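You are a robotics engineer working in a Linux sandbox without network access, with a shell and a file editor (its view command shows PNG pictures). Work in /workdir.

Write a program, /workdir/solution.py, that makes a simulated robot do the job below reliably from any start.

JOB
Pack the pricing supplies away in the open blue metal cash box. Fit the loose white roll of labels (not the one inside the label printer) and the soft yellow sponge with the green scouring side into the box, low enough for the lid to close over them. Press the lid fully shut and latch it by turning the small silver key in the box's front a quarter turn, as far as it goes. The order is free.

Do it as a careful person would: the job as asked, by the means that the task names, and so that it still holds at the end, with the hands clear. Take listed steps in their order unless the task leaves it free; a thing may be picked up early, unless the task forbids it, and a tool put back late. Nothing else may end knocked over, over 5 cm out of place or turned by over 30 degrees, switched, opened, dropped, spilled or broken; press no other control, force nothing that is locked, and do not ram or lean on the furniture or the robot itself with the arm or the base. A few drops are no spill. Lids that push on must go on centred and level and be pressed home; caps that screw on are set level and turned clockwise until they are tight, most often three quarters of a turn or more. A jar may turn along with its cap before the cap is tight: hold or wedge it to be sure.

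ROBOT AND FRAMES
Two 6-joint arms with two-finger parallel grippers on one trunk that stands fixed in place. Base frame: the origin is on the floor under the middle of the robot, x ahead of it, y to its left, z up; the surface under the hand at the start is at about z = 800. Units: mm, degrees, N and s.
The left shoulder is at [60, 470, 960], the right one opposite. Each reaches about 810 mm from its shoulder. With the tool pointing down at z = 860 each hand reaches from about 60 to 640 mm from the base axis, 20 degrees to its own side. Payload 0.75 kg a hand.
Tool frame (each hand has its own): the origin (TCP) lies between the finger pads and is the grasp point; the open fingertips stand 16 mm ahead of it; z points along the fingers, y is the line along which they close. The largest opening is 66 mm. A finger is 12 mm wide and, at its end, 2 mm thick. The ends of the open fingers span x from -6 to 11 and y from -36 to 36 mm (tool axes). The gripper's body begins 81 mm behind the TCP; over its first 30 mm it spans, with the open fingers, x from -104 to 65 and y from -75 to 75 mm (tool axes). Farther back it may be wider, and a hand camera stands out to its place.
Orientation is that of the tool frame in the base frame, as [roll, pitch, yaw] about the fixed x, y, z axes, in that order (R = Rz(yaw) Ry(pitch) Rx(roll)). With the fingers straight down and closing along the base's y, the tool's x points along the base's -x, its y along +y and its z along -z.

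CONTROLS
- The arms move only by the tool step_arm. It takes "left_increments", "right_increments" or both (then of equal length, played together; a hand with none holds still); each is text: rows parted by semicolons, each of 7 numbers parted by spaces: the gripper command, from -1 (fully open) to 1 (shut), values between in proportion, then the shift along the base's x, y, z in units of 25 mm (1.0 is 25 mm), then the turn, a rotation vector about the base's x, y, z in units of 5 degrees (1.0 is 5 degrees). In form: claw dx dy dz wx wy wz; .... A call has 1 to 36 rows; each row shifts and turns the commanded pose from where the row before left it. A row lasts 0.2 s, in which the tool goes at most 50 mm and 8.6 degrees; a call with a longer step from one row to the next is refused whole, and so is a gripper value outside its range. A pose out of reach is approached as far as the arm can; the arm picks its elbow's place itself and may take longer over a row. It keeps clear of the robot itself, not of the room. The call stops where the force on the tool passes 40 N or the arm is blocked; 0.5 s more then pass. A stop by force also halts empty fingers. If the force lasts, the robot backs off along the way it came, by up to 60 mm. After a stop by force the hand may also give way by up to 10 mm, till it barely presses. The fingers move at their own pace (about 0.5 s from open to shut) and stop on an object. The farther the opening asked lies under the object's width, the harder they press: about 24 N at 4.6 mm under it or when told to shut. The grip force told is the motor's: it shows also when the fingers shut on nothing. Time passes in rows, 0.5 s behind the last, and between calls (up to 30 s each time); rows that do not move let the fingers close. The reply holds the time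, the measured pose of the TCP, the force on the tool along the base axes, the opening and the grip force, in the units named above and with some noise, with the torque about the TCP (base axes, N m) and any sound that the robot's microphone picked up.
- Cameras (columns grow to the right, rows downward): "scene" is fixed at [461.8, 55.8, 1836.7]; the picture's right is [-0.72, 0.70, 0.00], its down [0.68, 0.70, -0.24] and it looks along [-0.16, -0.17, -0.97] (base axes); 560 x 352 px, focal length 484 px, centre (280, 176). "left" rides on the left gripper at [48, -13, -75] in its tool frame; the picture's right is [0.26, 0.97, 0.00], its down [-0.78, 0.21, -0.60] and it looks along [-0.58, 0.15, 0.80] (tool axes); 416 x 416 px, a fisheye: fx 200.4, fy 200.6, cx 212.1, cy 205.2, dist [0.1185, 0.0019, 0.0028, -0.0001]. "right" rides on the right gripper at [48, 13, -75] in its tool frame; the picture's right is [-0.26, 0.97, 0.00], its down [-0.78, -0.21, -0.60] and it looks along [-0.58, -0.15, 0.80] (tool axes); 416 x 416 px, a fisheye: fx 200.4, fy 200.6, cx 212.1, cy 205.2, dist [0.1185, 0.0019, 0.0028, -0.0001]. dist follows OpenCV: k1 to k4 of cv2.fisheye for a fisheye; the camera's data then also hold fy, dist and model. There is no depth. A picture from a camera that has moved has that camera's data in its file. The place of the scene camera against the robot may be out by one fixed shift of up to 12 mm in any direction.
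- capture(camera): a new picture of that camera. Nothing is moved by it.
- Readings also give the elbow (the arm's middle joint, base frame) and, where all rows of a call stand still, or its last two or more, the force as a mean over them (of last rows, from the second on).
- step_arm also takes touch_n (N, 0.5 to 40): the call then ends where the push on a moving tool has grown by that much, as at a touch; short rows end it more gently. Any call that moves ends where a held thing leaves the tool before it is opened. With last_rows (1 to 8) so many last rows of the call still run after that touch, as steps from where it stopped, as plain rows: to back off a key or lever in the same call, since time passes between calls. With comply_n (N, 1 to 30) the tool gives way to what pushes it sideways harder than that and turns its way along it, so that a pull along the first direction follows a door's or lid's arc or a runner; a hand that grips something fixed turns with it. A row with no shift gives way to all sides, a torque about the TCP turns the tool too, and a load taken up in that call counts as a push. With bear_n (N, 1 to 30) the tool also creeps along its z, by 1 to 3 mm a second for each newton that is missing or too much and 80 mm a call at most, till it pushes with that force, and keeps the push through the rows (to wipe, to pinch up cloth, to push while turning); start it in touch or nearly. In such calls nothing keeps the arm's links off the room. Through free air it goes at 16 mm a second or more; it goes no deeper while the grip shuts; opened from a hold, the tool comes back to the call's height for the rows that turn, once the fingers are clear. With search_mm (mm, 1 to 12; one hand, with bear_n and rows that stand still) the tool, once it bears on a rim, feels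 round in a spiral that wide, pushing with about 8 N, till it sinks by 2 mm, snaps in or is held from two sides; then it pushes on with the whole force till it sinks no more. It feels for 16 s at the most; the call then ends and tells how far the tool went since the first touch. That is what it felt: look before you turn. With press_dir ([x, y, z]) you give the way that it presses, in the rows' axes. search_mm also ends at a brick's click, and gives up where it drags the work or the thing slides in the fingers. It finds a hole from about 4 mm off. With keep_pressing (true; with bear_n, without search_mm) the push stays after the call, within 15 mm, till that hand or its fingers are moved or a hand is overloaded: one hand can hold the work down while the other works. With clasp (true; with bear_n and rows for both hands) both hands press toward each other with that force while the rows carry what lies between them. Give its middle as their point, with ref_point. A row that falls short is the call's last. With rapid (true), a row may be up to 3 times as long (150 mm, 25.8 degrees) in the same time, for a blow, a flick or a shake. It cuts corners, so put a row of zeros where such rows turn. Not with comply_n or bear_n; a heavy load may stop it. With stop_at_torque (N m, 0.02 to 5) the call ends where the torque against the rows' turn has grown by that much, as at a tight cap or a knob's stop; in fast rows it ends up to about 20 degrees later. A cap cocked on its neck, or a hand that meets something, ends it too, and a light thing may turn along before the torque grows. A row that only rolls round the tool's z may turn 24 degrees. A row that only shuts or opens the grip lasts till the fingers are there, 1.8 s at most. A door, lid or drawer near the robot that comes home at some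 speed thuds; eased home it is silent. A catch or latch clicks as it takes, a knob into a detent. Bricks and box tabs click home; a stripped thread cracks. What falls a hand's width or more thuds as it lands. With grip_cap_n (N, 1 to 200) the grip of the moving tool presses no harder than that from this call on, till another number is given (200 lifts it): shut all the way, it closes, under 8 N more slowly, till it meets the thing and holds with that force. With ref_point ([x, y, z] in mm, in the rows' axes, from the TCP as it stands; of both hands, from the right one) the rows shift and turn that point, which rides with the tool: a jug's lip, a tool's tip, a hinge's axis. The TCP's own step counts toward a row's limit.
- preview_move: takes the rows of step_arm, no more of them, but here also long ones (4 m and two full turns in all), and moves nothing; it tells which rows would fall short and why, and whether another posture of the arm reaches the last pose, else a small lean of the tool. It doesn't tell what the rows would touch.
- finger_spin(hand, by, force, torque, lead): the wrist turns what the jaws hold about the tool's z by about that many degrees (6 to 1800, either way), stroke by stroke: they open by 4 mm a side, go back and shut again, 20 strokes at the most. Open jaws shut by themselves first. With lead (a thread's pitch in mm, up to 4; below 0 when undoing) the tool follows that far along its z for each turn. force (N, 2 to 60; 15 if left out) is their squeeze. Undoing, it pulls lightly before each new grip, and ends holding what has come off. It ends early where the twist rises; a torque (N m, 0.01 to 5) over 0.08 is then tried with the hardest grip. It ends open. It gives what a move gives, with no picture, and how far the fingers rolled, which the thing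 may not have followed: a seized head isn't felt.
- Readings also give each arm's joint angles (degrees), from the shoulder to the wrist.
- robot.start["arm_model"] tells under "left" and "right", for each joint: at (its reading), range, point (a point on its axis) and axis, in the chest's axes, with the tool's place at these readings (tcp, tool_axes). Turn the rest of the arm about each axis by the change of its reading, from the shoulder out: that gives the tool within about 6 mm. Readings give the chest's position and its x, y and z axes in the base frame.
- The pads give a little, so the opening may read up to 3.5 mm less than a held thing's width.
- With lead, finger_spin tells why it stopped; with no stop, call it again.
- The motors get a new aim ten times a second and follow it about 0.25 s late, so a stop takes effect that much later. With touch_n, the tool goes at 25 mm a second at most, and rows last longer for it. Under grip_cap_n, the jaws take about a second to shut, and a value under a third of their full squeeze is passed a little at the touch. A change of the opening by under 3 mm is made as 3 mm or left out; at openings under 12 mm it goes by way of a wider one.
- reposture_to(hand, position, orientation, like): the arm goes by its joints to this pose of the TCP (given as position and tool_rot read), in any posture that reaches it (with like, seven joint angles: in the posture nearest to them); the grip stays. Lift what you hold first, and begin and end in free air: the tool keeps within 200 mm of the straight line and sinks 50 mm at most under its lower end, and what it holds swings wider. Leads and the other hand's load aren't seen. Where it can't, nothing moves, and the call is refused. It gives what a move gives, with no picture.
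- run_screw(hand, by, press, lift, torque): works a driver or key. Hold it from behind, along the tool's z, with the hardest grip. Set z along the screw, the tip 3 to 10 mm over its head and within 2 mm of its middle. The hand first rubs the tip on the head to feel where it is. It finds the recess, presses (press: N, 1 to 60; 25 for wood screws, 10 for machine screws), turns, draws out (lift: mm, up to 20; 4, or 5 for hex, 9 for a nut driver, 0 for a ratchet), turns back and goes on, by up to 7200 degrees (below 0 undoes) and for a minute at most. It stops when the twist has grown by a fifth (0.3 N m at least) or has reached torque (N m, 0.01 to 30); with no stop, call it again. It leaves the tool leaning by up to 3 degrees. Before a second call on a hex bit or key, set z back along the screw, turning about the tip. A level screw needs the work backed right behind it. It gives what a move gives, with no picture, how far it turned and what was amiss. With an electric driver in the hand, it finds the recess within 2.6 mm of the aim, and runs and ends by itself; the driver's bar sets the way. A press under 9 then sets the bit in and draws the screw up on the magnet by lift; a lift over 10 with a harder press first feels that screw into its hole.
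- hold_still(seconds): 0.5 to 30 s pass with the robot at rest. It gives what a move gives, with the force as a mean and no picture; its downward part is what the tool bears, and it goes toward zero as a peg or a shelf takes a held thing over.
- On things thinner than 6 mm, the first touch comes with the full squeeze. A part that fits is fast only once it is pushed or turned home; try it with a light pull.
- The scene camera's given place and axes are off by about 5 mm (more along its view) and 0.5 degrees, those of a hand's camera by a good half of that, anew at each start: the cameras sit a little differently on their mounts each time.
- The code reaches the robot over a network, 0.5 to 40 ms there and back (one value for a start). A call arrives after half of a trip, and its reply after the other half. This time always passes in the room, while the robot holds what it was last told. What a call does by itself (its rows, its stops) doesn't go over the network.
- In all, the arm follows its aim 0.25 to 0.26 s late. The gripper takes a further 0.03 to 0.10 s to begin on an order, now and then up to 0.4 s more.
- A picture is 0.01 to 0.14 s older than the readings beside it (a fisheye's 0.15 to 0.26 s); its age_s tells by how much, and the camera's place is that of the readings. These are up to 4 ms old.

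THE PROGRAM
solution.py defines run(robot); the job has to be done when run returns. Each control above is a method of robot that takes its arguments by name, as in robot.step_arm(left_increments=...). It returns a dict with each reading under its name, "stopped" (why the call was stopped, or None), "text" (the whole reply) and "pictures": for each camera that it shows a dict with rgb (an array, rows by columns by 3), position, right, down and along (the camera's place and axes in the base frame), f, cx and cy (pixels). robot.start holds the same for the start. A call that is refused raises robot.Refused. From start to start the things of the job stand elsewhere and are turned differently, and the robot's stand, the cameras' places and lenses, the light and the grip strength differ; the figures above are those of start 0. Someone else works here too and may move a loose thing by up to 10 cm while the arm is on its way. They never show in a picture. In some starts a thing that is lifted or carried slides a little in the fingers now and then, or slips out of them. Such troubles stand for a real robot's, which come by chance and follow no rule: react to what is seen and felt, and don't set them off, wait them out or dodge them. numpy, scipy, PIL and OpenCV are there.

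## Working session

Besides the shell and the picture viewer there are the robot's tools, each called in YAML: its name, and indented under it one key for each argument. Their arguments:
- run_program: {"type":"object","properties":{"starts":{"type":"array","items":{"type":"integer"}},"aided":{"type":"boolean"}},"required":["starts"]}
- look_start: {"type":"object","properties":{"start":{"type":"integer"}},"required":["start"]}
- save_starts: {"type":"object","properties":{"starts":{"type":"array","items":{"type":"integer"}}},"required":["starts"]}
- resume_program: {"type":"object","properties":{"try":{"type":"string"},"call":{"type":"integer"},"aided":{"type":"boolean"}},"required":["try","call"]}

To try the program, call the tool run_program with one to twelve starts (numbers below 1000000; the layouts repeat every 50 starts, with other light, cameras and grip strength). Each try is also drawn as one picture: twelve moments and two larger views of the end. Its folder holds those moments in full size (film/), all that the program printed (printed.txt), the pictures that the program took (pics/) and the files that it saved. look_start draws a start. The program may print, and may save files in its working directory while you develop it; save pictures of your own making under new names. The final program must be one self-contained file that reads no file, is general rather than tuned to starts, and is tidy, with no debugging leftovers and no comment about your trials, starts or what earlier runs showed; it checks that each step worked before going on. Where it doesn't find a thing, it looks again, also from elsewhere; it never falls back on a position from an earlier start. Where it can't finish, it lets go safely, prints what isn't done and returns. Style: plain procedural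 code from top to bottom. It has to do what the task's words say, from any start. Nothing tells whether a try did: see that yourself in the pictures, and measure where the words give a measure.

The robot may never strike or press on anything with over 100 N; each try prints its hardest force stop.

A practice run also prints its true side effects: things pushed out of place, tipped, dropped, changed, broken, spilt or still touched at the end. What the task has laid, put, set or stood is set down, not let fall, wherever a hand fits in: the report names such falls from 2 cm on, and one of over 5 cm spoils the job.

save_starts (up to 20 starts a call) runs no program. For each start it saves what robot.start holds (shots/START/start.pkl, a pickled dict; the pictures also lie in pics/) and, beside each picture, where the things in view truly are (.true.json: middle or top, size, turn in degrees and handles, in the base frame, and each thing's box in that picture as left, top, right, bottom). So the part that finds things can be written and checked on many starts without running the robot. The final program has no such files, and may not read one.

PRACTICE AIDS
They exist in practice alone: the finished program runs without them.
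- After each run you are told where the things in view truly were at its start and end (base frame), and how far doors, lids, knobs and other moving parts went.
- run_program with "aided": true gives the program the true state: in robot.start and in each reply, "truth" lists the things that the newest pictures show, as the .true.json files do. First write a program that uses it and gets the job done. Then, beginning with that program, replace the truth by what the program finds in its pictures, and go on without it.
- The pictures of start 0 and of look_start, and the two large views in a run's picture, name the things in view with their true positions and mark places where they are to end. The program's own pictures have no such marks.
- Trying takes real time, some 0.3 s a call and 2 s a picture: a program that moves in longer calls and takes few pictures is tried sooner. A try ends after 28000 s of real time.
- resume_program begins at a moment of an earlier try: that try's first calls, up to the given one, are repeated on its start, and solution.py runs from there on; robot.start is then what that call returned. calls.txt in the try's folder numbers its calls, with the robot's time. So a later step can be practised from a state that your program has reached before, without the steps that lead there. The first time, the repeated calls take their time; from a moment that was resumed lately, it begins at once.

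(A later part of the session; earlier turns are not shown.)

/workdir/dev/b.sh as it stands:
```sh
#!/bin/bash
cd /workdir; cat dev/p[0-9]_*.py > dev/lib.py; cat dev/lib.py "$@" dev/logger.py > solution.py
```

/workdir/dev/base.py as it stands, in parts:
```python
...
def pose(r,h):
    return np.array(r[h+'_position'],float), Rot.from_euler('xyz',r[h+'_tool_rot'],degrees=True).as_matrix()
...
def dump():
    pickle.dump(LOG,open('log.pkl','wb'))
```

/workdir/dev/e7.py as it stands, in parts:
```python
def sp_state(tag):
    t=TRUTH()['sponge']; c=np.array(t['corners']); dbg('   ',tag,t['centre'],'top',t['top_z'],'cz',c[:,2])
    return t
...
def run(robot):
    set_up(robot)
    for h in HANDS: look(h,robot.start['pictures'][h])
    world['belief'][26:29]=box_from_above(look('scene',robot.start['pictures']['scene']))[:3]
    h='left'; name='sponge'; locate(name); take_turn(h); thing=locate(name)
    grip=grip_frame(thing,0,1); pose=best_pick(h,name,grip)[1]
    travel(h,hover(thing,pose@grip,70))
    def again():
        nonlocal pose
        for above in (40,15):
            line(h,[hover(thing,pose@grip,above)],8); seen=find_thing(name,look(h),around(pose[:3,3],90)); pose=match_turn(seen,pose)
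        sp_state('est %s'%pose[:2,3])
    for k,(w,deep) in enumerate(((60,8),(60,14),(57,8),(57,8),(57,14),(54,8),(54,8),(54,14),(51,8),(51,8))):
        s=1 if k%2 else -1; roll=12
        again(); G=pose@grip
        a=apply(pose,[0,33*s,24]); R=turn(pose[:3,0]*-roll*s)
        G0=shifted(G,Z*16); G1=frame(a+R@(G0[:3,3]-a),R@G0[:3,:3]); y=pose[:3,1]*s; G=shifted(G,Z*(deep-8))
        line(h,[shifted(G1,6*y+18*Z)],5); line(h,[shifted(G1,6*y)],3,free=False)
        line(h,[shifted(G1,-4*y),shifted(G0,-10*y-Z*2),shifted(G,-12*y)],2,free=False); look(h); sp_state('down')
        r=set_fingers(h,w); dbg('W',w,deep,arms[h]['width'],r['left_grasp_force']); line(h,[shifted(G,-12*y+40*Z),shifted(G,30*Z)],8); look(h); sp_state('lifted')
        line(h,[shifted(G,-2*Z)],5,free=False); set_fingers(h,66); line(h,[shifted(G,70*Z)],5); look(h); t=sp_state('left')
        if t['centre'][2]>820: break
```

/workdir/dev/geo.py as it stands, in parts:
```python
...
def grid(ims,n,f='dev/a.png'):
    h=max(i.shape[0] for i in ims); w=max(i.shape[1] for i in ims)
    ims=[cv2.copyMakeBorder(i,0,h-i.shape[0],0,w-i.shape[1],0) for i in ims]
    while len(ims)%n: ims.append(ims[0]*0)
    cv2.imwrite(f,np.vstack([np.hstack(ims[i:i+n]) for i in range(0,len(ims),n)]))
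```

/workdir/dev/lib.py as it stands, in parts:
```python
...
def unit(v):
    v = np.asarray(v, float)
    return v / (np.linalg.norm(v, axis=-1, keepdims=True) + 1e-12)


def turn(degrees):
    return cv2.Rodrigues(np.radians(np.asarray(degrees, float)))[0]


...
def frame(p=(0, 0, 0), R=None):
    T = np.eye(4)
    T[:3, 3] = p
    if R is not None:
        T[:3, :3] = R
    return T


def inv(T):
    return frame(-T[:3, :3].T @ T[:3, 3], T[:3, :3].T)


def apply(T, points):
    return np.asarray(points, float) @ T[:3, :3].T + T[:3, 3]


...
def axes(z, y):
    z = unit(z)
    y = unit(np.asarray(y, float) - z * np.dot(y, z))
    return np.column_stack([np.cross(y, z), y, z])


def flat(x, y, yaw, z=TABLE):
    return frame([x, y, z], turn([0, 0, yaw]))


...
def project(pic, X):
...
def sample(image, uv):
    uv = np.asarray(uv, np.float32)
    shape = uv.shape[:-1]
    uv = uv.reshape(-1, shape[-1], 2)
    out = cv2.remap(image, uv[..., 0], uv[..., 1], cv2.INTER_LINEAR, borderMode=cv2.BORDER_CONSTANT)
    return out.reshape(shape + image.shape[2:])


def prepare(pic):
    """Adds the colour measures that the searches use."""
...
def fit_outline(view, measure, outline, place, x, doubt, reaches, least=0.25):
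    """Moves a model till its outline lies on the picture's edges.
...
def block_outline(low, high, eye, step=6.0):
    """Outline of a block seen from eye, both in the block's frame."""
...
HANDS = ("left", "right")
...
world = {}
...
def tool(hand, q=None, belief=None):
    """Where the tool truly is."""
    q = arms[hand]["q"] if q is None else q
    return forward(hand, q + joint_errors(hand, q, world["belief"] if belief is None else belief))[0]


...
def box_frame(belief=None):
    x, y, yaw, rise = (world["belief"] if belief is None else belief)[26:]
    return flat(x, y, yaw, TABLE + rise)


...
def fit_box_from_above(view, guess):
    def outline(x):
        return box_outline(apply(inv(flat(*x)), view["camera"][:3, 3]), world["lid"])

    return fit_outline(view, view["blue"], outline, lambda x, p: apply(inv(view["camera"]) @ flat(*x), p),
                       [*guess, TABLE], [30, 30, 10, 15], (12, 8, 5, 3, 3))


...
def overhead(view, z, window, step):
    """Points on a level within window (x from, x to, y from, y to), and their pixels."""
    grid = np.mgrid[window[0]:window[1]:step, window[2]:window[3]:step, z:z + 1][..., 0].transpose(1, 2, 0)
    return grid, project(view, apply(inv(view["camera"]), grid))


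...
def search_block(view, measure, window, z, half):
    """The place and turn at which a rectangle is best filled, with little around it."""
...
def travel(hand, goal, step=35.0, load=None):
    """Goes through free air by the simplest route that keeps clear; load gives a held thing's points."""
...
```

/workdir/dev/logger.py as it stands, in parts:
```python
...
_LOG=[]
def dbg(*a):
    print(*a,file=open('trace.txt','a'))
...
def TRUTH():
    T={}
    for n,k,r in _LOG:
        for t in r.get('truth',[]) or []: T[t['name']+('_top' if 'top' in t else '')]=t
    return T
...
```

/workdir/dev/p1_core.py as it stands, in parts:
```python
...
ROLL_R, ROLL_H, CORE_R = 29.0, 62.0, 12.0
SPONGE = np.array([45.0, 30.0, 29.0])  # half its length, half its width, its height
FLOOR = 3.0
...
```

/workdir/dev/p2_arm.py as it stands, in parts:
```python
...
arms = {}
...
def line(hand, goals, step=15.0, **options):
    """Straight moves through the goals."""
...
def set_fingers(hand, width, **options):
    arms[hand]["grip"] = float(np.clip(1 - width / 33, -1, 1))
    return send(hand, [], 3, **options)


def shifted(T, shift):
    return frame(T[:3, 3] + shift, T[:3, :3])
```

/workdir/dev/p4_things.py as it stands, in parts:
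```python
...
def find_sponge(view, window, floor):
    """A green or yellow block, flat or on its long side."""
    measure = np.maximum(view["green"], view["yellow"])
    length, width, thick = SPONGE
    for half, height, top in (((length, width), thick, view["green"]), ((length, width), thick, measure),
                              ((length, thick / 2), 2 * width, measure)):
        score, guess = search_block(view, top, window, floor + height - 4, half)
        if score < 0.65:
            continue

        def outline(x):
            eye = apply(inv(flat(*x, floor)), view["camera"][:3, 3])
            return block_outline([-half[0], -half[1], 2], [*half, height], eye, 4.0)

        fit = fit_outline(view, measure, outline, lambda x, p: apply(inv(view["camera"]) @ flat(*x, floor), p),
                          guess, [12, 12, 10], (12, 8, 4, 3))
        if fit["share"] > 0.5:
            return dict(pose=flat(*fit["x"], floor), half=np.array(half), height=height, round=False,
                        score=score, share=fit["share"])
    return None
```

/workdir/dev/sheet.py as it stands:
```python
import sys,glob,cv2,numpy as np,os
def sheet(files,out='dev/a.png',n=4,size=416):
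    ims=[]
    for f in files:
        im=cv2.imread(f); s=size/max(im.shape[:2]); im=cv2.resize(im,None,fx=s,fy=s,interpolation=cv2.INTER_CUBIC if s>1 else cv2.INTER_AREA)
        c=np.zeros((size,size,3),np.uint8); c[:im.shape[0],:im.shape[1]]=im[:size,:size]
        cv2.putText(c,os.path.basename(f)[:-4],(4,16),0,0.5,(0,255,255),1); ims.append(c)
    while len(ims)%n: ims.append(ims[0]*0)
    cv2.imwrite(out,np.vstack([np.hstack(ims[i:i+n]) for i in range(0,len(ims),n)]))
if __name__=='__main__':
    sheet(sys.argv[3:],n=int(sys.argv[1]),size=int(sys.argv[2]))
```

run_program:
  starts: [3]
  aided: true

```text
start 3: the program crashed; ended at 30 s after 17 calls; force stops 0; side effects: none; picture: runs/011_start3/film.png
truly, at the start (base frame, mm): label roll middle [446.0, -361.0, 831.0], turned 164.0 degrees; cash box top [478.0, 0.0, 803.0], turned -90.0 degrees; sponge middle [263.0, 238.0, 816.0]; cash box lid middle [601.0, 0.0, 933.0], turned to 105.0 degrees (shut 0.0, open 105.0); cash box key middle [381.0, 4.0, 826.0], turned to -0.0 degrees (shut 0.0, open 90.0); cash box middle [471.0, 0.0, 828.0], turned -90.0 degrees; rubber stamp middle [530.0, -280.0, 839.0], turned -90.0 degrees; stock card middle [540.0, 220.0, 800.0], turned -90.0 degrees
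truly, at the end (base frame, mm): label roll middle [446.0, -361.0, 831.0], turned 164.0 degrees; cash box top [478.0, 0.0, 803.0], turned -90.0 degrees; sponge middle [263.0, 238.0, 816.0]; cash box lid middle [601.0, 0.0, 933.0], turned to 105.0 degrees (shut 0.0, open 105.0); cash box key middle [381.0, 4.0, 826.0], turned to -0.0 degrees (shut 0.0, open 90.0); stock card middle [540.0, 220.0, 800.0], turned -90.0 degrees; cash box middle [471.0, 0.0, 828.0], turned -90.0 degrees; rubber stamp middle [530.0, -280.0, 839.0], turned -90.0 degrees; spray bottle middle [525.0, 580.0, 935.0], turned -70.0 degrees; measuring jug middle [530.0, -660.0, 872.0], turned 10.0 degrees; price card middle [703.0, 250.0, 844.0], turned -90.0 degrees; print key middle [612.0, -516.0, 852.0], slid to -0.0 (shut 0.0, open 3.0)
truly, parts that move: cash box lid turns from 0 (shut) to 105 (open) degrees: 105 at the start, 105 to 105 on the way, 105 at the end; cash box key turns from 0 (shut) to 90 (open) degrees: -0 at the start, -0 to -0 on the way, -0 at the end; spray bottle trigger turns from 0 (shut) to 20 (open) degrees: -0 at the start, -0 to -0 on the way, -0 at the end; print key slides from 0 (shut) to 3 (open) mm: -0 at the start, -0 to -0 on the way, -0 at the end
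Traceback (most recent call last):
  File "solution.py", line 1095, in run
    try: _run(_Rob(robot))
         ~~~~^^^^^^^^^^^^^
  File "solution.py", line 1057, in run
    again(); G=pose@grip
    ~~~~~^^
  File "solution.py", line 1053, in again
    line(h,[hover(thing,pose@grip,above)],8); seen=find_thing(name,look(h),around(pose[:3,3],90)); pose=match_turn(seen,pose)
                                                                                                        ~~~~~~~~~~^^^^^^^^^^^
  File "solution.py", line 1006, in match_turn
    change = yaw_of(pose[:3, 0]) - yaw_of(seen["pose"][:3, 0])
                                          ~~~~^^^^^^^^
TypeError: 'NoneType' object is not subscriptable
```

```bash
cd /workdir; cat $(ls -d runs/* | tail -1)/trace.txt | cut -c1-120
```

```text
Traceback (most recent call last):
  File "solution.py", line 1095, in run
    try: _run(_Rob(robot))
         ~~~~^^^^^^^^^^^^^
  File "solution.py", line 1057, in run
    again(); G=pose@grip
    ~~~~~^^
  File "solution.py", line 1053, in again
    line(h,[hover(thing,pose@grip,above)],8); seen=find_thing(name,look(h),around(pose[:3,3],90)); pose=match_turn(seen,
                                                                                                        ~~~~~~~~~~^^^^^^
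  File "solution.py", line 1006, in match_turn
    change = yaw_of(pose[:3, 0]) - yaw_of(seen["pose"][:3, 0])
                                          ~~~~^^^^^^^^
TypeError: 'NoneType' object is not subscriptable
```

```bash
cd /workdir; cat >> dev/logger.py <<'E'
_VIEWS=[]; _look=look
def look(camera,pic=None):
    v=_look(camera,pic); _VIEWS.append(dict(name=camera,n=world['robot'].n,pic=pic or _LOG[-1][2]['pictures'][camera],camera=v['camera'],free=v['free']>0,box=box_frame(),lid=world['lid'],tool=tool(camera) if camera in HANDS else None,truth=TRUTH())); return v
_run2=run
def run(robot):
    try: _run2(robot)
    finally: _pk.dump(_VIEWS,open('views.pkl','wb'))
E
cat > dev/replay.py <<'E'
import sys,pickle,runpy,os
d=sys.argv[1]; L=pickle.load(open(d+'/log.pkl','rb'))
class Rob:
    Refused=ValueError
    def __init__(s): s.start=L[0][2]; s.i=0
    def __getattr__(s,n):
        def g(**k):
            s.i+=1
            if s.i>=len(L) or L[s.i][0]!=n: raise SystemExit('replay ends at %d'%s.i)
            return L[s.i][2]
        return g
os.makedirs('/tmp/rp',exist_ok=True); os.chdir('/tmp/rp'); open('trace.txt','w')
runpy.run_path('/workdir/solution.py')['run'](Rob())
E
dev/b.sh dev/e7.py; python dev/replay.py runs/011_start3 2>&1 | tail -1; cp /tmp/rp/views.pkl runs/011_start3/
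cat > dev/t12.py <<'E'
import sys; sys.path.insert(0,'dev')
from lib import *
from geo import grid
import pickle
np.set_printoptions(precision=1,suppress=True,linewidth=200)
def load(d):
    out=[]
    for w in pickle.load(open(d+'/views.pkl','rb')):
        v=prepare(w['pic']); v.update(camera=w['camera'],free=w['free'].astype(np.float32),meta=w); out.append(v)
    return out
if __name__=='__main__':
  ims=[]
  for view in load('runs/011_start3')[-2:]:
    floor=view['meta']['box'][2,3]; m=np.maximum(view['green'],view['yellow'])
    sc,g=search_block(view,view['green'],(150,400,100,350),floor+28,(45,30)); print(sc,g)
    def outline(x): return block_outline([-1,-1,0],[1,1,1],[0,0,0]) 
    for half,H in (((45,30),29),((46.5,31.5),31),((48,33),32),((45,30),32)):
        fit=fit_outline(view,m,lambda x:block_outline([-half[0],-half[1],2],[*half,H],apply(inv(flat(*x,floor)),view['camera'][:3,3]),4.),lambda x,p:apply(inv(view['camera'])@flat(*x,floor),p),g,[12,12,10],(12,8,4,3))
        print(half,H,fit['x'],fit['share'])
    G,uv=overhead(view,floor+31,(g[0]-80,g[0]+80,g[1]-80,g[1]+80),0.25)
    T=flat(*fit['x'],floor); P=np.mgrid[-70:70:.25,-60:60:.25,31:32][...,0].transpose(1,2,0)
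    im=sample(view['rgb'][...,::-1].copy(),project(view,apply(inv(view['camera'])@T,P))); im=(255*(im/255.)**.6).astype(np.uint8)
    cv2.rectangle(im,(120,100),(360,460),(0,0,255),1); ims.append(im)
  grid(ims,2)
E
python dev/t12.py
```

```text
TypeError: 'NoneType' object is not subscriptable
0.9859495 [np.float64(262.0), np.float64(240.0), 20]
(45, 30) 29 [258.5 240.5  16.6] 1.0
(46.5, 31.5) 31 [259.1 240.4  16.4] 1.0
(48, 33) 32 [259.5 240.4  16.3] 0.9473684210526315
(45, 30) 32 [259.1 240.3  16.7] 1.0
0.979484 [np.float64(262.0), np.float64(240.0), 20]
(45, 30) 29 [261.3 237.8  18.5] 0.2857142857142857
(46.5, 31.5) 31 [261.4 238.3  15.7] 0.9459459459459459
(48, 33) 32 [261.6 238.4  15.7] 0.8974358974358975
(45, 30) 32 [261.1 237.7  16.3] 0.8023255813953488
```

View /workdir/dev/a.png

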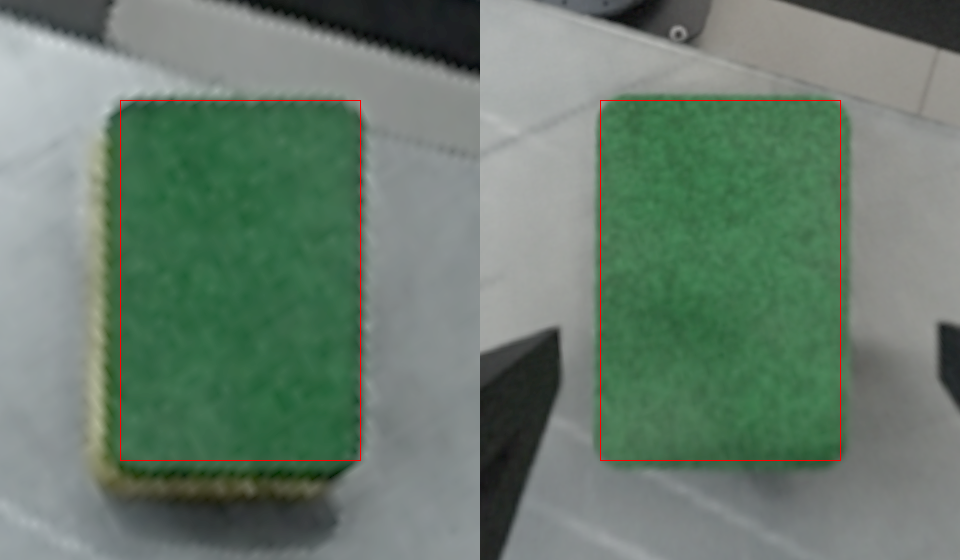

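```bash
cd /workdir; python - <<'E'
s=open('/workdir/dev/p1_core.py').read()
s=s.replace("[45.0, 30.0, 29.0]","[46.5, 31.5, 31.0]")
open('/workdir/dev/p1_core.py','w').write(s)
s=open('/workdir/dev/p4_things.py').read()
s=s.replace("eye = apply(inv(flat(*x, floor)), view","eye = apply(inv(flat(*x)), view")
s=s.replace('''@ flat(*x, floor), p),
                          guess, [12, 12, 10], (12, 8, 4, 3))''','''@ flat(*x), p),
                          [*guess, floor], [12, 12, 10, 2], (12, 8, 4, 3))''')
s=s.replace('pose=flat(*fit["x"], floor), half=np.array(half)','pose=flat(*fit["x"][:3], floor), dz=fit["x"][3]-floor, half=np.array(half)')
open('/workdir/dev/p4_things.py','w').write(s)
E
sed -i "s/sp_state('est %s'%pose\[:2,3\])/sp_state('est %s dz %.1f sh %.2f'%(pose[:2,3],seen['dz'],seen['share']))/" dev/e7.py; dev/b.sh dev/e7.py
```

```text
(no output)
```

run_program:
  starts: [9]
  aided: true

```text
start 9: the program ran to its end; ended at 53 s after 30 calls; force stops 0; side effects: sponge is still touched; picture: runs/012_start9/film.png
truly, at the start (base frame, mm): label roll middle [365.0, -287.0, 831.0], turned 55.0 degrees; cash box top [478.0, 0.0, 803.0], turned -90.0 degrees; sponge middle [341.0, 252.0, 816.0]; cash box lid middle [601.0, 0.0, 933.0], turned to 105.0 degrees (shut 0.0, open 105.0); cash box key middle [381.0, 4.0, 826.0], turned to -0.0 degrees (shut 0.0, open 90.0); cash box middle [471.0, 0.0, 828.0], turned -90.0 degrees; rubber stamp middle [530.0, -280.0, 839.0], turned -90.0 degrees; stock card middle [540.0, 220.0, 800.0], turned -90.0 degrees
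truly, at the end (base frame, mm): label roll middle [365.0, -287.0, 831.0], turned 55.0 degrees; cash box top [478.0, 0.0, 803.0], turned -90.0 degrees; sponge middle [334.0, 250.0, 856.0]; cash box lid middle [601.0, 0.0, 933.0], turned to 105.0 degrees (shut 0.0, open 105.0); cash box key middle [381.0, 4.0, 826.0], turned to -0.0 degrees (shut 0.0, open 90.0); stock card middle [540.0, 220.0, 800.0], turned -90.0 degrees; cash box middle [471.0, 0.0, 828.0], turned -90.0 degrees; spray bottle middle [525.0, 580.0, 935.0], turned -70.0 degrees; rubber stamp middle [530.0, -280.0, 839.0], turned -90.0 degrees; card block middle [750.0, 250.0, 813.0], turned -90.0 degrees; measuring jug middle [530.0, -660.0, 872.0], turned 10.0 degrees; microfibre cloth middle [713.0, 477.0, 819.0], its own corners [[753.0, 581.0, 803.0], [809.0, 453.0, 803.0], [640.0, 404.0, 803.0], [715.0, 532.0, 845.0]], 32% lying open; print key middle [612.0, -516.0, 852.0], slid to -0.0 (shut 0.0, open 3.0)
truly, parts that move: cash box lid turns from 0 (shut) to 105 (open) degrees: 105 at the start, 105 to 105 on the way, 105 at the end; cash box key turns from 0 (shut) to 90 (open) degrees: -0 at the start, -0 to -0 on the way, -0 at the end; print key slides from 0 (shut) to 3 (open) mm: -0 at the start, -0 to -0 on the way, -0 at the end; spray bottle trigger turns from 0 (shut) to 20 (open) degrees: -0 at the start, -0 to -0 on the way, -0 at the end
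```

```bash
cd /workdir; cat $(ls -d runs/* | tail -1)/trace.txt | cut -c1-120
```

```text
    est [347.2 247.8] dz -0.1 sh 0.89 [341.0, 252.0, 816.0] top 832.0 cz [803. 817. 829. 803.]
    down [329.0, 256.0, 816.0] top 832.0 cz [803. 803. 817. 803.]
W 60 8 60.4 1.5
    lifted [339.0, 251.0, 846.0] top 862.0 cz [858. 858. 833. 833.]
    left [334.0, 250.0, 856.0] top 884.0 cz [860. 859. 852. 853.]
```

```bash
cd /workdir; python dev/sheet.py 3 530 $(ls runs/012_start9/pics/*left.png | tail -n 3); ls runs/012_start9/film; python - <<'E'
import pickle
L=pickle.load(open('/workdir/runs/012_start9/log.pkl','rb'))
print([t for t in L[-1][2]['truth'] if t['name']=='sponge']); print([t for t in L[-3][2].get('truth',[]) if t['name']=='sponge'])
print(L[-2][2]['text'])
E
```

```text
00_0s.png
01_6s.png
02_6s.png
03_11s.png
04_17s.png
05_25s.png
06_30s.png
07_36s.png
08_42s.png
09_48s.png
10_53s.png
11_53s.png
[{'name': 'sponge', 'centre': [334.0, 250.0, 856.0], 'corners': [[383.0, 278.0, 860.0], [323.0, 305.0, 859.0], [286.0, 223.0, 852.0], [345.0, 196.0, 853.0]], 'top_z': 884.0}]
[{'name': 'sponge', 'centre': [340.0, 251.0, 816.0], 'corners': [[382.0, 285.0, 803.0], [325.0, 303.0, 803.0], [298.0, 217.0, 817.0], [356.0, 199.0, 803.0]], 'top_z': 832.0}]
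clock: 53.0
left_position: [347.0, 258.1, 896.0]
left_tool_rot: [179.0, 2.5, -112.8]
left_force: [0.1, 0.4, -9.1]
left_ft_torque: [-0.21, -0.38, -0.02]
left_width: 66.1
left_grasp_force: 0.0
left_joint angles: [37.7, 8.6, 0.0, 111.9, -2.5, 61.1, 106.1]
left_elbow: [142.1, 407.0, 1248.1]
right_position: [236.6, -404.2, 1065.1]
right_tool_rot: [179.2, 0.4, 179.7]
right_force: [2.8, 1.2, 0.7]
right_ft_torque: [-0.03, 0.01, -0.01]
right_width: 66.1
right_grasp_force: 0.1
right_joint angles: [19.8, -32.9, 0.0, 119.0, 0.6, 93.3, 20.0]
right_elbow: [-46.0, -508.0, 1244.0]
left joints allow a turn about the tool's z of: [280.0, -70.0]
chest position: [0.1, 0.2, 960.0]
chest axes: [[1.0, 0.0, 0.0], [0.0, 1.0, 0.0], [0.0, 0.0, 1.0]]
```

View /workdir/dev/a.png

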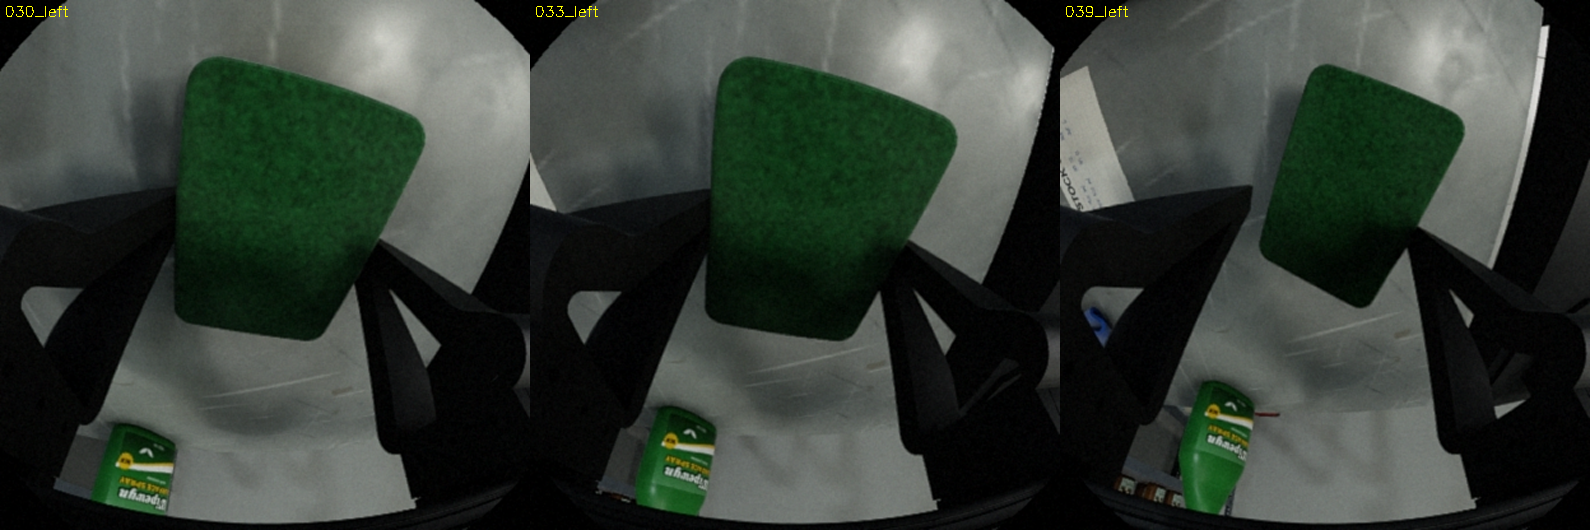

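```bash
cd /workdir; python - <<'E'
s=open('/workdir/dev/e7.py').read()
s=s[:s.index('    for k,(w,deep)')]+'''    again()
    ax=pose[:3,0]*np.sign(pose[1,0]); d=unit(ax*0.7-Z*0.7)
    travel('right',frame(pose[:3,3]-ax*105+Z*30,axes(d,np.cross(Z,d))))
    for k,(w,deep) in enumerate(((66,8),(60,18),(60,8))):
        s=-1; roll=12
        again(); G=pose@grip
        a=apply(pose,[0,33*s,24]); R=turn(pose[:3,0]*-roll*s)
        G0=shifted(G,Z*16); G1=frame(a+R@(G0[:3,3]-a),R@G0[:3,:3]); y=pose[:3,1]*s; G=shifted(G,Z*(deep-8))
        line(h,[shifted(G1,6*y+18*Z)],5); line(h,[shifted(G1,6*y)],3,free=False)
        line(h,[shifted(G1,-4*y),shifted(G0,-10*y-Z*2),shifted(G,-12*y)],2,free=False); look('right'); sp_state('down')
        r=set_fingers(h,w); dbg('W',w,deep,arms[h]['width'],r['left_grasp_force']); line(h,[shifted(G,(0 if w<66 else -12)*y)],5,free=False); look('right')
        set_fingers(h,66); G=tool(h)
        for up in (6,12,18,24,32,45):
            line(h,[shifted(G,up*Z)],3); look('right'); t=sp_state('up %d %s'%(up,tool(h)[:3,3]))
        if t['centre'][2]>820: break
'''
open('/workdir/dev/e8.py','w').write(s)
E
dev/b.sh dev/e8.py
```

```text
(no output)
```

run_program:
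  starts: [9]
  aided: true

```text
start 9: the program crashed; ended at 37 s after 20 calls; force stops 1, the hardest at 40 N; side effects: none; picture: runs/013_start9/film.png
truly, at the start (base frame, mm): label roll middle [365.0, -287.0, 831.0], turned 55.0 degrees; cash box top [478.0, 0.0, 803.0], turned -90.0 degrees; sponge middle [341.0, 252.0, 816.0]; cash box lid middle [601.0, 0.0, 933.0], turned to 105.0 degrees (shut 0.0, open 105.0); cash box key middle [381.0, 4.0, 826.0], turned to -0.0 degrees (shut 0.0, open 90.0); cash box middle [471.0, 0.0, 828.0], turned -90.0 degrees; rubber stamp middle [530.0, -280.0, 839.0], turned -90.0 degrees; stock card middle [540.0, 220.0, 800.0], turned -90.0 degrees
truly, at the end (base frame, mm): label roll middle [365.0, -287.0, 831.0], turned 55.0 degrees; cash box top [478.0, 0.0, 803.0], turned -90.0 degrees; sponge middle [341.0, 252.0, 816.0]; cash box lid middle [601.0, 0.0, 933.0], turned to 105.0 degrees (shut 0.0, open 105.0); cash box key middle [381.0, 4.0, 826.0], turned to -0.0 degrees (shut 0.0, open 90.0); stock card middle [540.0, 220.0, 800.0], turned -90.0 degrees; cash box middle [471.0, 0.0, 828.0], turned -90.0 degrees; spray bottle middle [525.0, 580.0, 935.0], turned -70.0 degrees; spray bottle trigger middle [513.0, 614.0, 1025.0], turned to -0.0 degrees (shut 0.0, open 20.0); microfibre cloth middle [713.0, 477.0, 819.0], its own corners [[753.0, 581.0, 803.0], [809.0, 453.0, 803.0], [640.0, 404.0, 803.0], [715.0, 532.0, 845.0]], 32% lying open; ink pad middle [620.0, -190.0, 808.0], turned -90.0 degrees
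truly, parts that move: cash box lid turns from 0 (shut) to 105 (open) degrees: 105 at the start, 105 to 105 on the way, 105 at the end; cash box key turns from 0 (shut) to 90 (open) degrees: -0 at the start, -0 to -0 on the way, -0 at the end; print key slides from 0 (shut) to 3 (open) mm: -0 at the start, -0 to -0 on the way, -0 at the end; spray bottle trigger turns from 0 (shut) to 20 (open) degrees: -0 at the start, -0 to -0 on the way, -0 at the end
Traceback (most recent call last):
  File "solution.py", line 1109, in run
    try: _run2(robot)
         ~~~~~^^^^^^^
  File "solution.py", line 1100, in run
    try: _run(_Rob(robot))
         ~~~~^^^^^^^^^^^^^
  File "solution.py", line 1057, in run
    travel('right',frame(pose[:3,3]-ax*105+Z*30,axes(d,np.cross(Z,d))))
    ~~~~~~^^^^^^^^^^^^^^^^^^^^^^^^^^^^^^^^^^^^^^^^^^^^^^^^^^^^^^^^^^^^^
  File "solution.py", line 752, in travel
    raise Trouble("the %s arm was stopped: %s" % (hand, reply["stopped"]))
<run_path>.Trouble: the right arm was stopped: stopped in row 22 (right hand): the force on the tool passed its limit at 40 N (the readings are from after the stop); the commanded pose is now the measured one
```

```bash
cd /workdir; d=$(ls -d runs/* | tail -1); cat $d/trace.txt | cut -c1-120; python - $d <<'E'
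import sys; sys.path.insert(0,'dev')
from t12 import *
V=[v for v in load(sys.argv[1]) if v['meta']['name']=='right'][-8:]
grid([cv2.resize((255*(v['rgb'][::-1,::-1,::-1][150:400,80:330]/255.)**.6).astype(np.uint8),(400,400),interpolation=cv2.INTER_CUBIC) for v in V],4)
E
```

```text
    est [347.2 247.3] dz 0.4 sh 0.91 [341.0, 252.0, 816.0] top 832.0 cz [803. 817. 829. 803.]
   call 20 right {} STOP stopped in row 22 (right hand): the force on the tool passed its limit at 40 N (the readings ar
Traceback (most recent call last):
  File "solution.py", line 1100, in run
    try: _run(_Rob(robot))
         ~~~~^^^^^^^^^^^^^
  File "solution.py", line 1057, in run
    travel('right',frame(pose[:3,3]-ax*105+Z*30,axes(d,np.cross(Z,d))))
    ~~~~~~^^^^^^^^^^^^^^^^^^^^^^^^^^^^^^^^^^^^^^^^^^^^^^^^^^^^^^^^^^^^^
  File "solution.py", line 752, in travel
    raise Trouble("the %s arm was stopped: %s" % (hand, reply["stopped"]))
<run_path>.Trouble: the right arm was stopped: stopped in row 22 (right hand): the force on the tool passed its limit at
```

```bash
cd /workdir; python dev/sheet.py 2 600 $(ls runs/013_start9/film/*.png | tail -n 3 | head -n 2); python - <<'E'
import pickle,cv2
L=pickle.load(open('/workdir/runs/013_start9/log.pkl','rb')); print(L[-1][2]['text'])
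im=cv2.imread('/workdir/dev/a.png'); cv2.imwrite('/workdir/dev/a.png',im[:380])
E
```

```text
clock: 37.3
left_position: [344.0, 260.4, 861.5]
left_tool_rot: [178.6, 2.3, -112.6]
left_force: [0.5, -0.3, -0.7]
left_mean force: [0.64, -0.48, 4.98]
left_ft_torque: [-0.05, -0.14, -0.04]
left_width: 66.1
left_grasp_force: 0.1
left_joint angles: [37.5, 11.9, 0.0, 115.0, -2.3, 55.1, 106.2]
left_elbow: [154.8, 397.0, 1241.1]
right_position: [306.5, 136.2, 825.3]
right_tool_rot: [177.8, 43.1, -110.7]
right_force: [7.3, 16.8, -3.5]
right_mean force: [-7.74, -22.03, 11.8]
right_ft_torque: [0.19, -0.06, -0.08]
right_width: 66.1
right_grasp_force: 0.0
right_joint angles: [66.6, 46.8, 0.0, 73.4, 13.8, 17.4, -15.3]
right_elbow: [163.0, -232.2, 1122.1]
right joints allow a turn about the tool's z of: [190.0, -160.0]
chest position: [0.1, 0.2, 960.0]
chest axes: [[1.0, 0.0, 0.0], [0.0, 1.0, 0.0], [0.0, 0.0, 1.0]]
stops so far: 1, the hardest at 40 N
stopped in row 22 (right hand): the force on the tool passed its limit at 40 N (the readings are from after the stop); the commanded pose is now the measured one
```

View /workdir/dev/a.png

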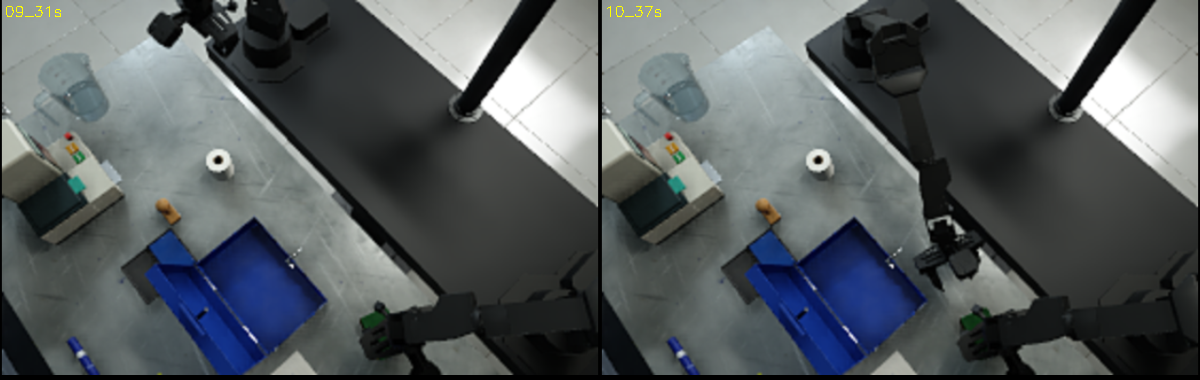

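```bash
cd /workdir; python - <<'E'
import pickle,numpy as np
np.set_printoptions(precision=1,suppress=True,linewidth=200)
L=pickle.load(open('/workdir/runs/013_start9/log.pkl','rb'))
rows=np.array([[float(x) for x in r.split()] for r in L[-1][1]['right_increments'].split(';')])
print(len(rows)); p=np.array(L[-3][2]['right_position'])+np.cumsum(rows[:,1:4]*25,0); print(p[-8:])
import glob
out=[]
for f in glob.glob('/workdir/runs/0*/log.pkl')[0:]:
    try:
      for n,k,r in pickle.load(open(f,'rb')):
        if n=='step_arm':
            h='left' if 'left_increments' in k else 'right'
            out.append([np.linalg.norm(r[h+'_force']),*np.array(r[h+'_joint angles'])[[1,3,5]],*r[h+'_force']])
    except Exception as e: pass
out=np.array(out); print(out[np.argsort(-out[:,0])[:10]])
E
```

```text
22
[[370.1  24.3 913.4]
 [359.7  52.5 895.1]
 [347.1  79.2 876.2]
 [332.3 104.3 856.5]
 [315.5 127.4 836.3]
 [296.8 148.4 815.5]
 [296.8 148.4 815.5]
 [296.8 148.4 815.5]]
[[ 28.5  46.9  49.8  77.3  21.8 -18.3   0.9]
 [ 28.   43.5  51.5  76.2 -20.1 -18.9  -5. ]
 [ 27.1  43.4  53.6  73.4  19.3  19.    0.9]
 [ 24.2  43.5  56.7  56.3 -23.8   4.1  -1.3]
 [ 23.9  43.4  52.4  74.6  17.9  15.7   1.5]
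 [ 23.5  32.7  63.3  82.1 -17.6  14.6  -5.2]
 [ 22.9  32.   74.6  40.9  22.7   2.5  -2. ]
 [ 22.8  40.4  62.1  44.6 -20.3 -10.4  -0.5]
 [ 20.6  26.8  81.4  39.4  20.1   4.2  -2.1]
 [ 20.1  37.1  71.2  52.9 -20.1  -1.    0.1]]
```

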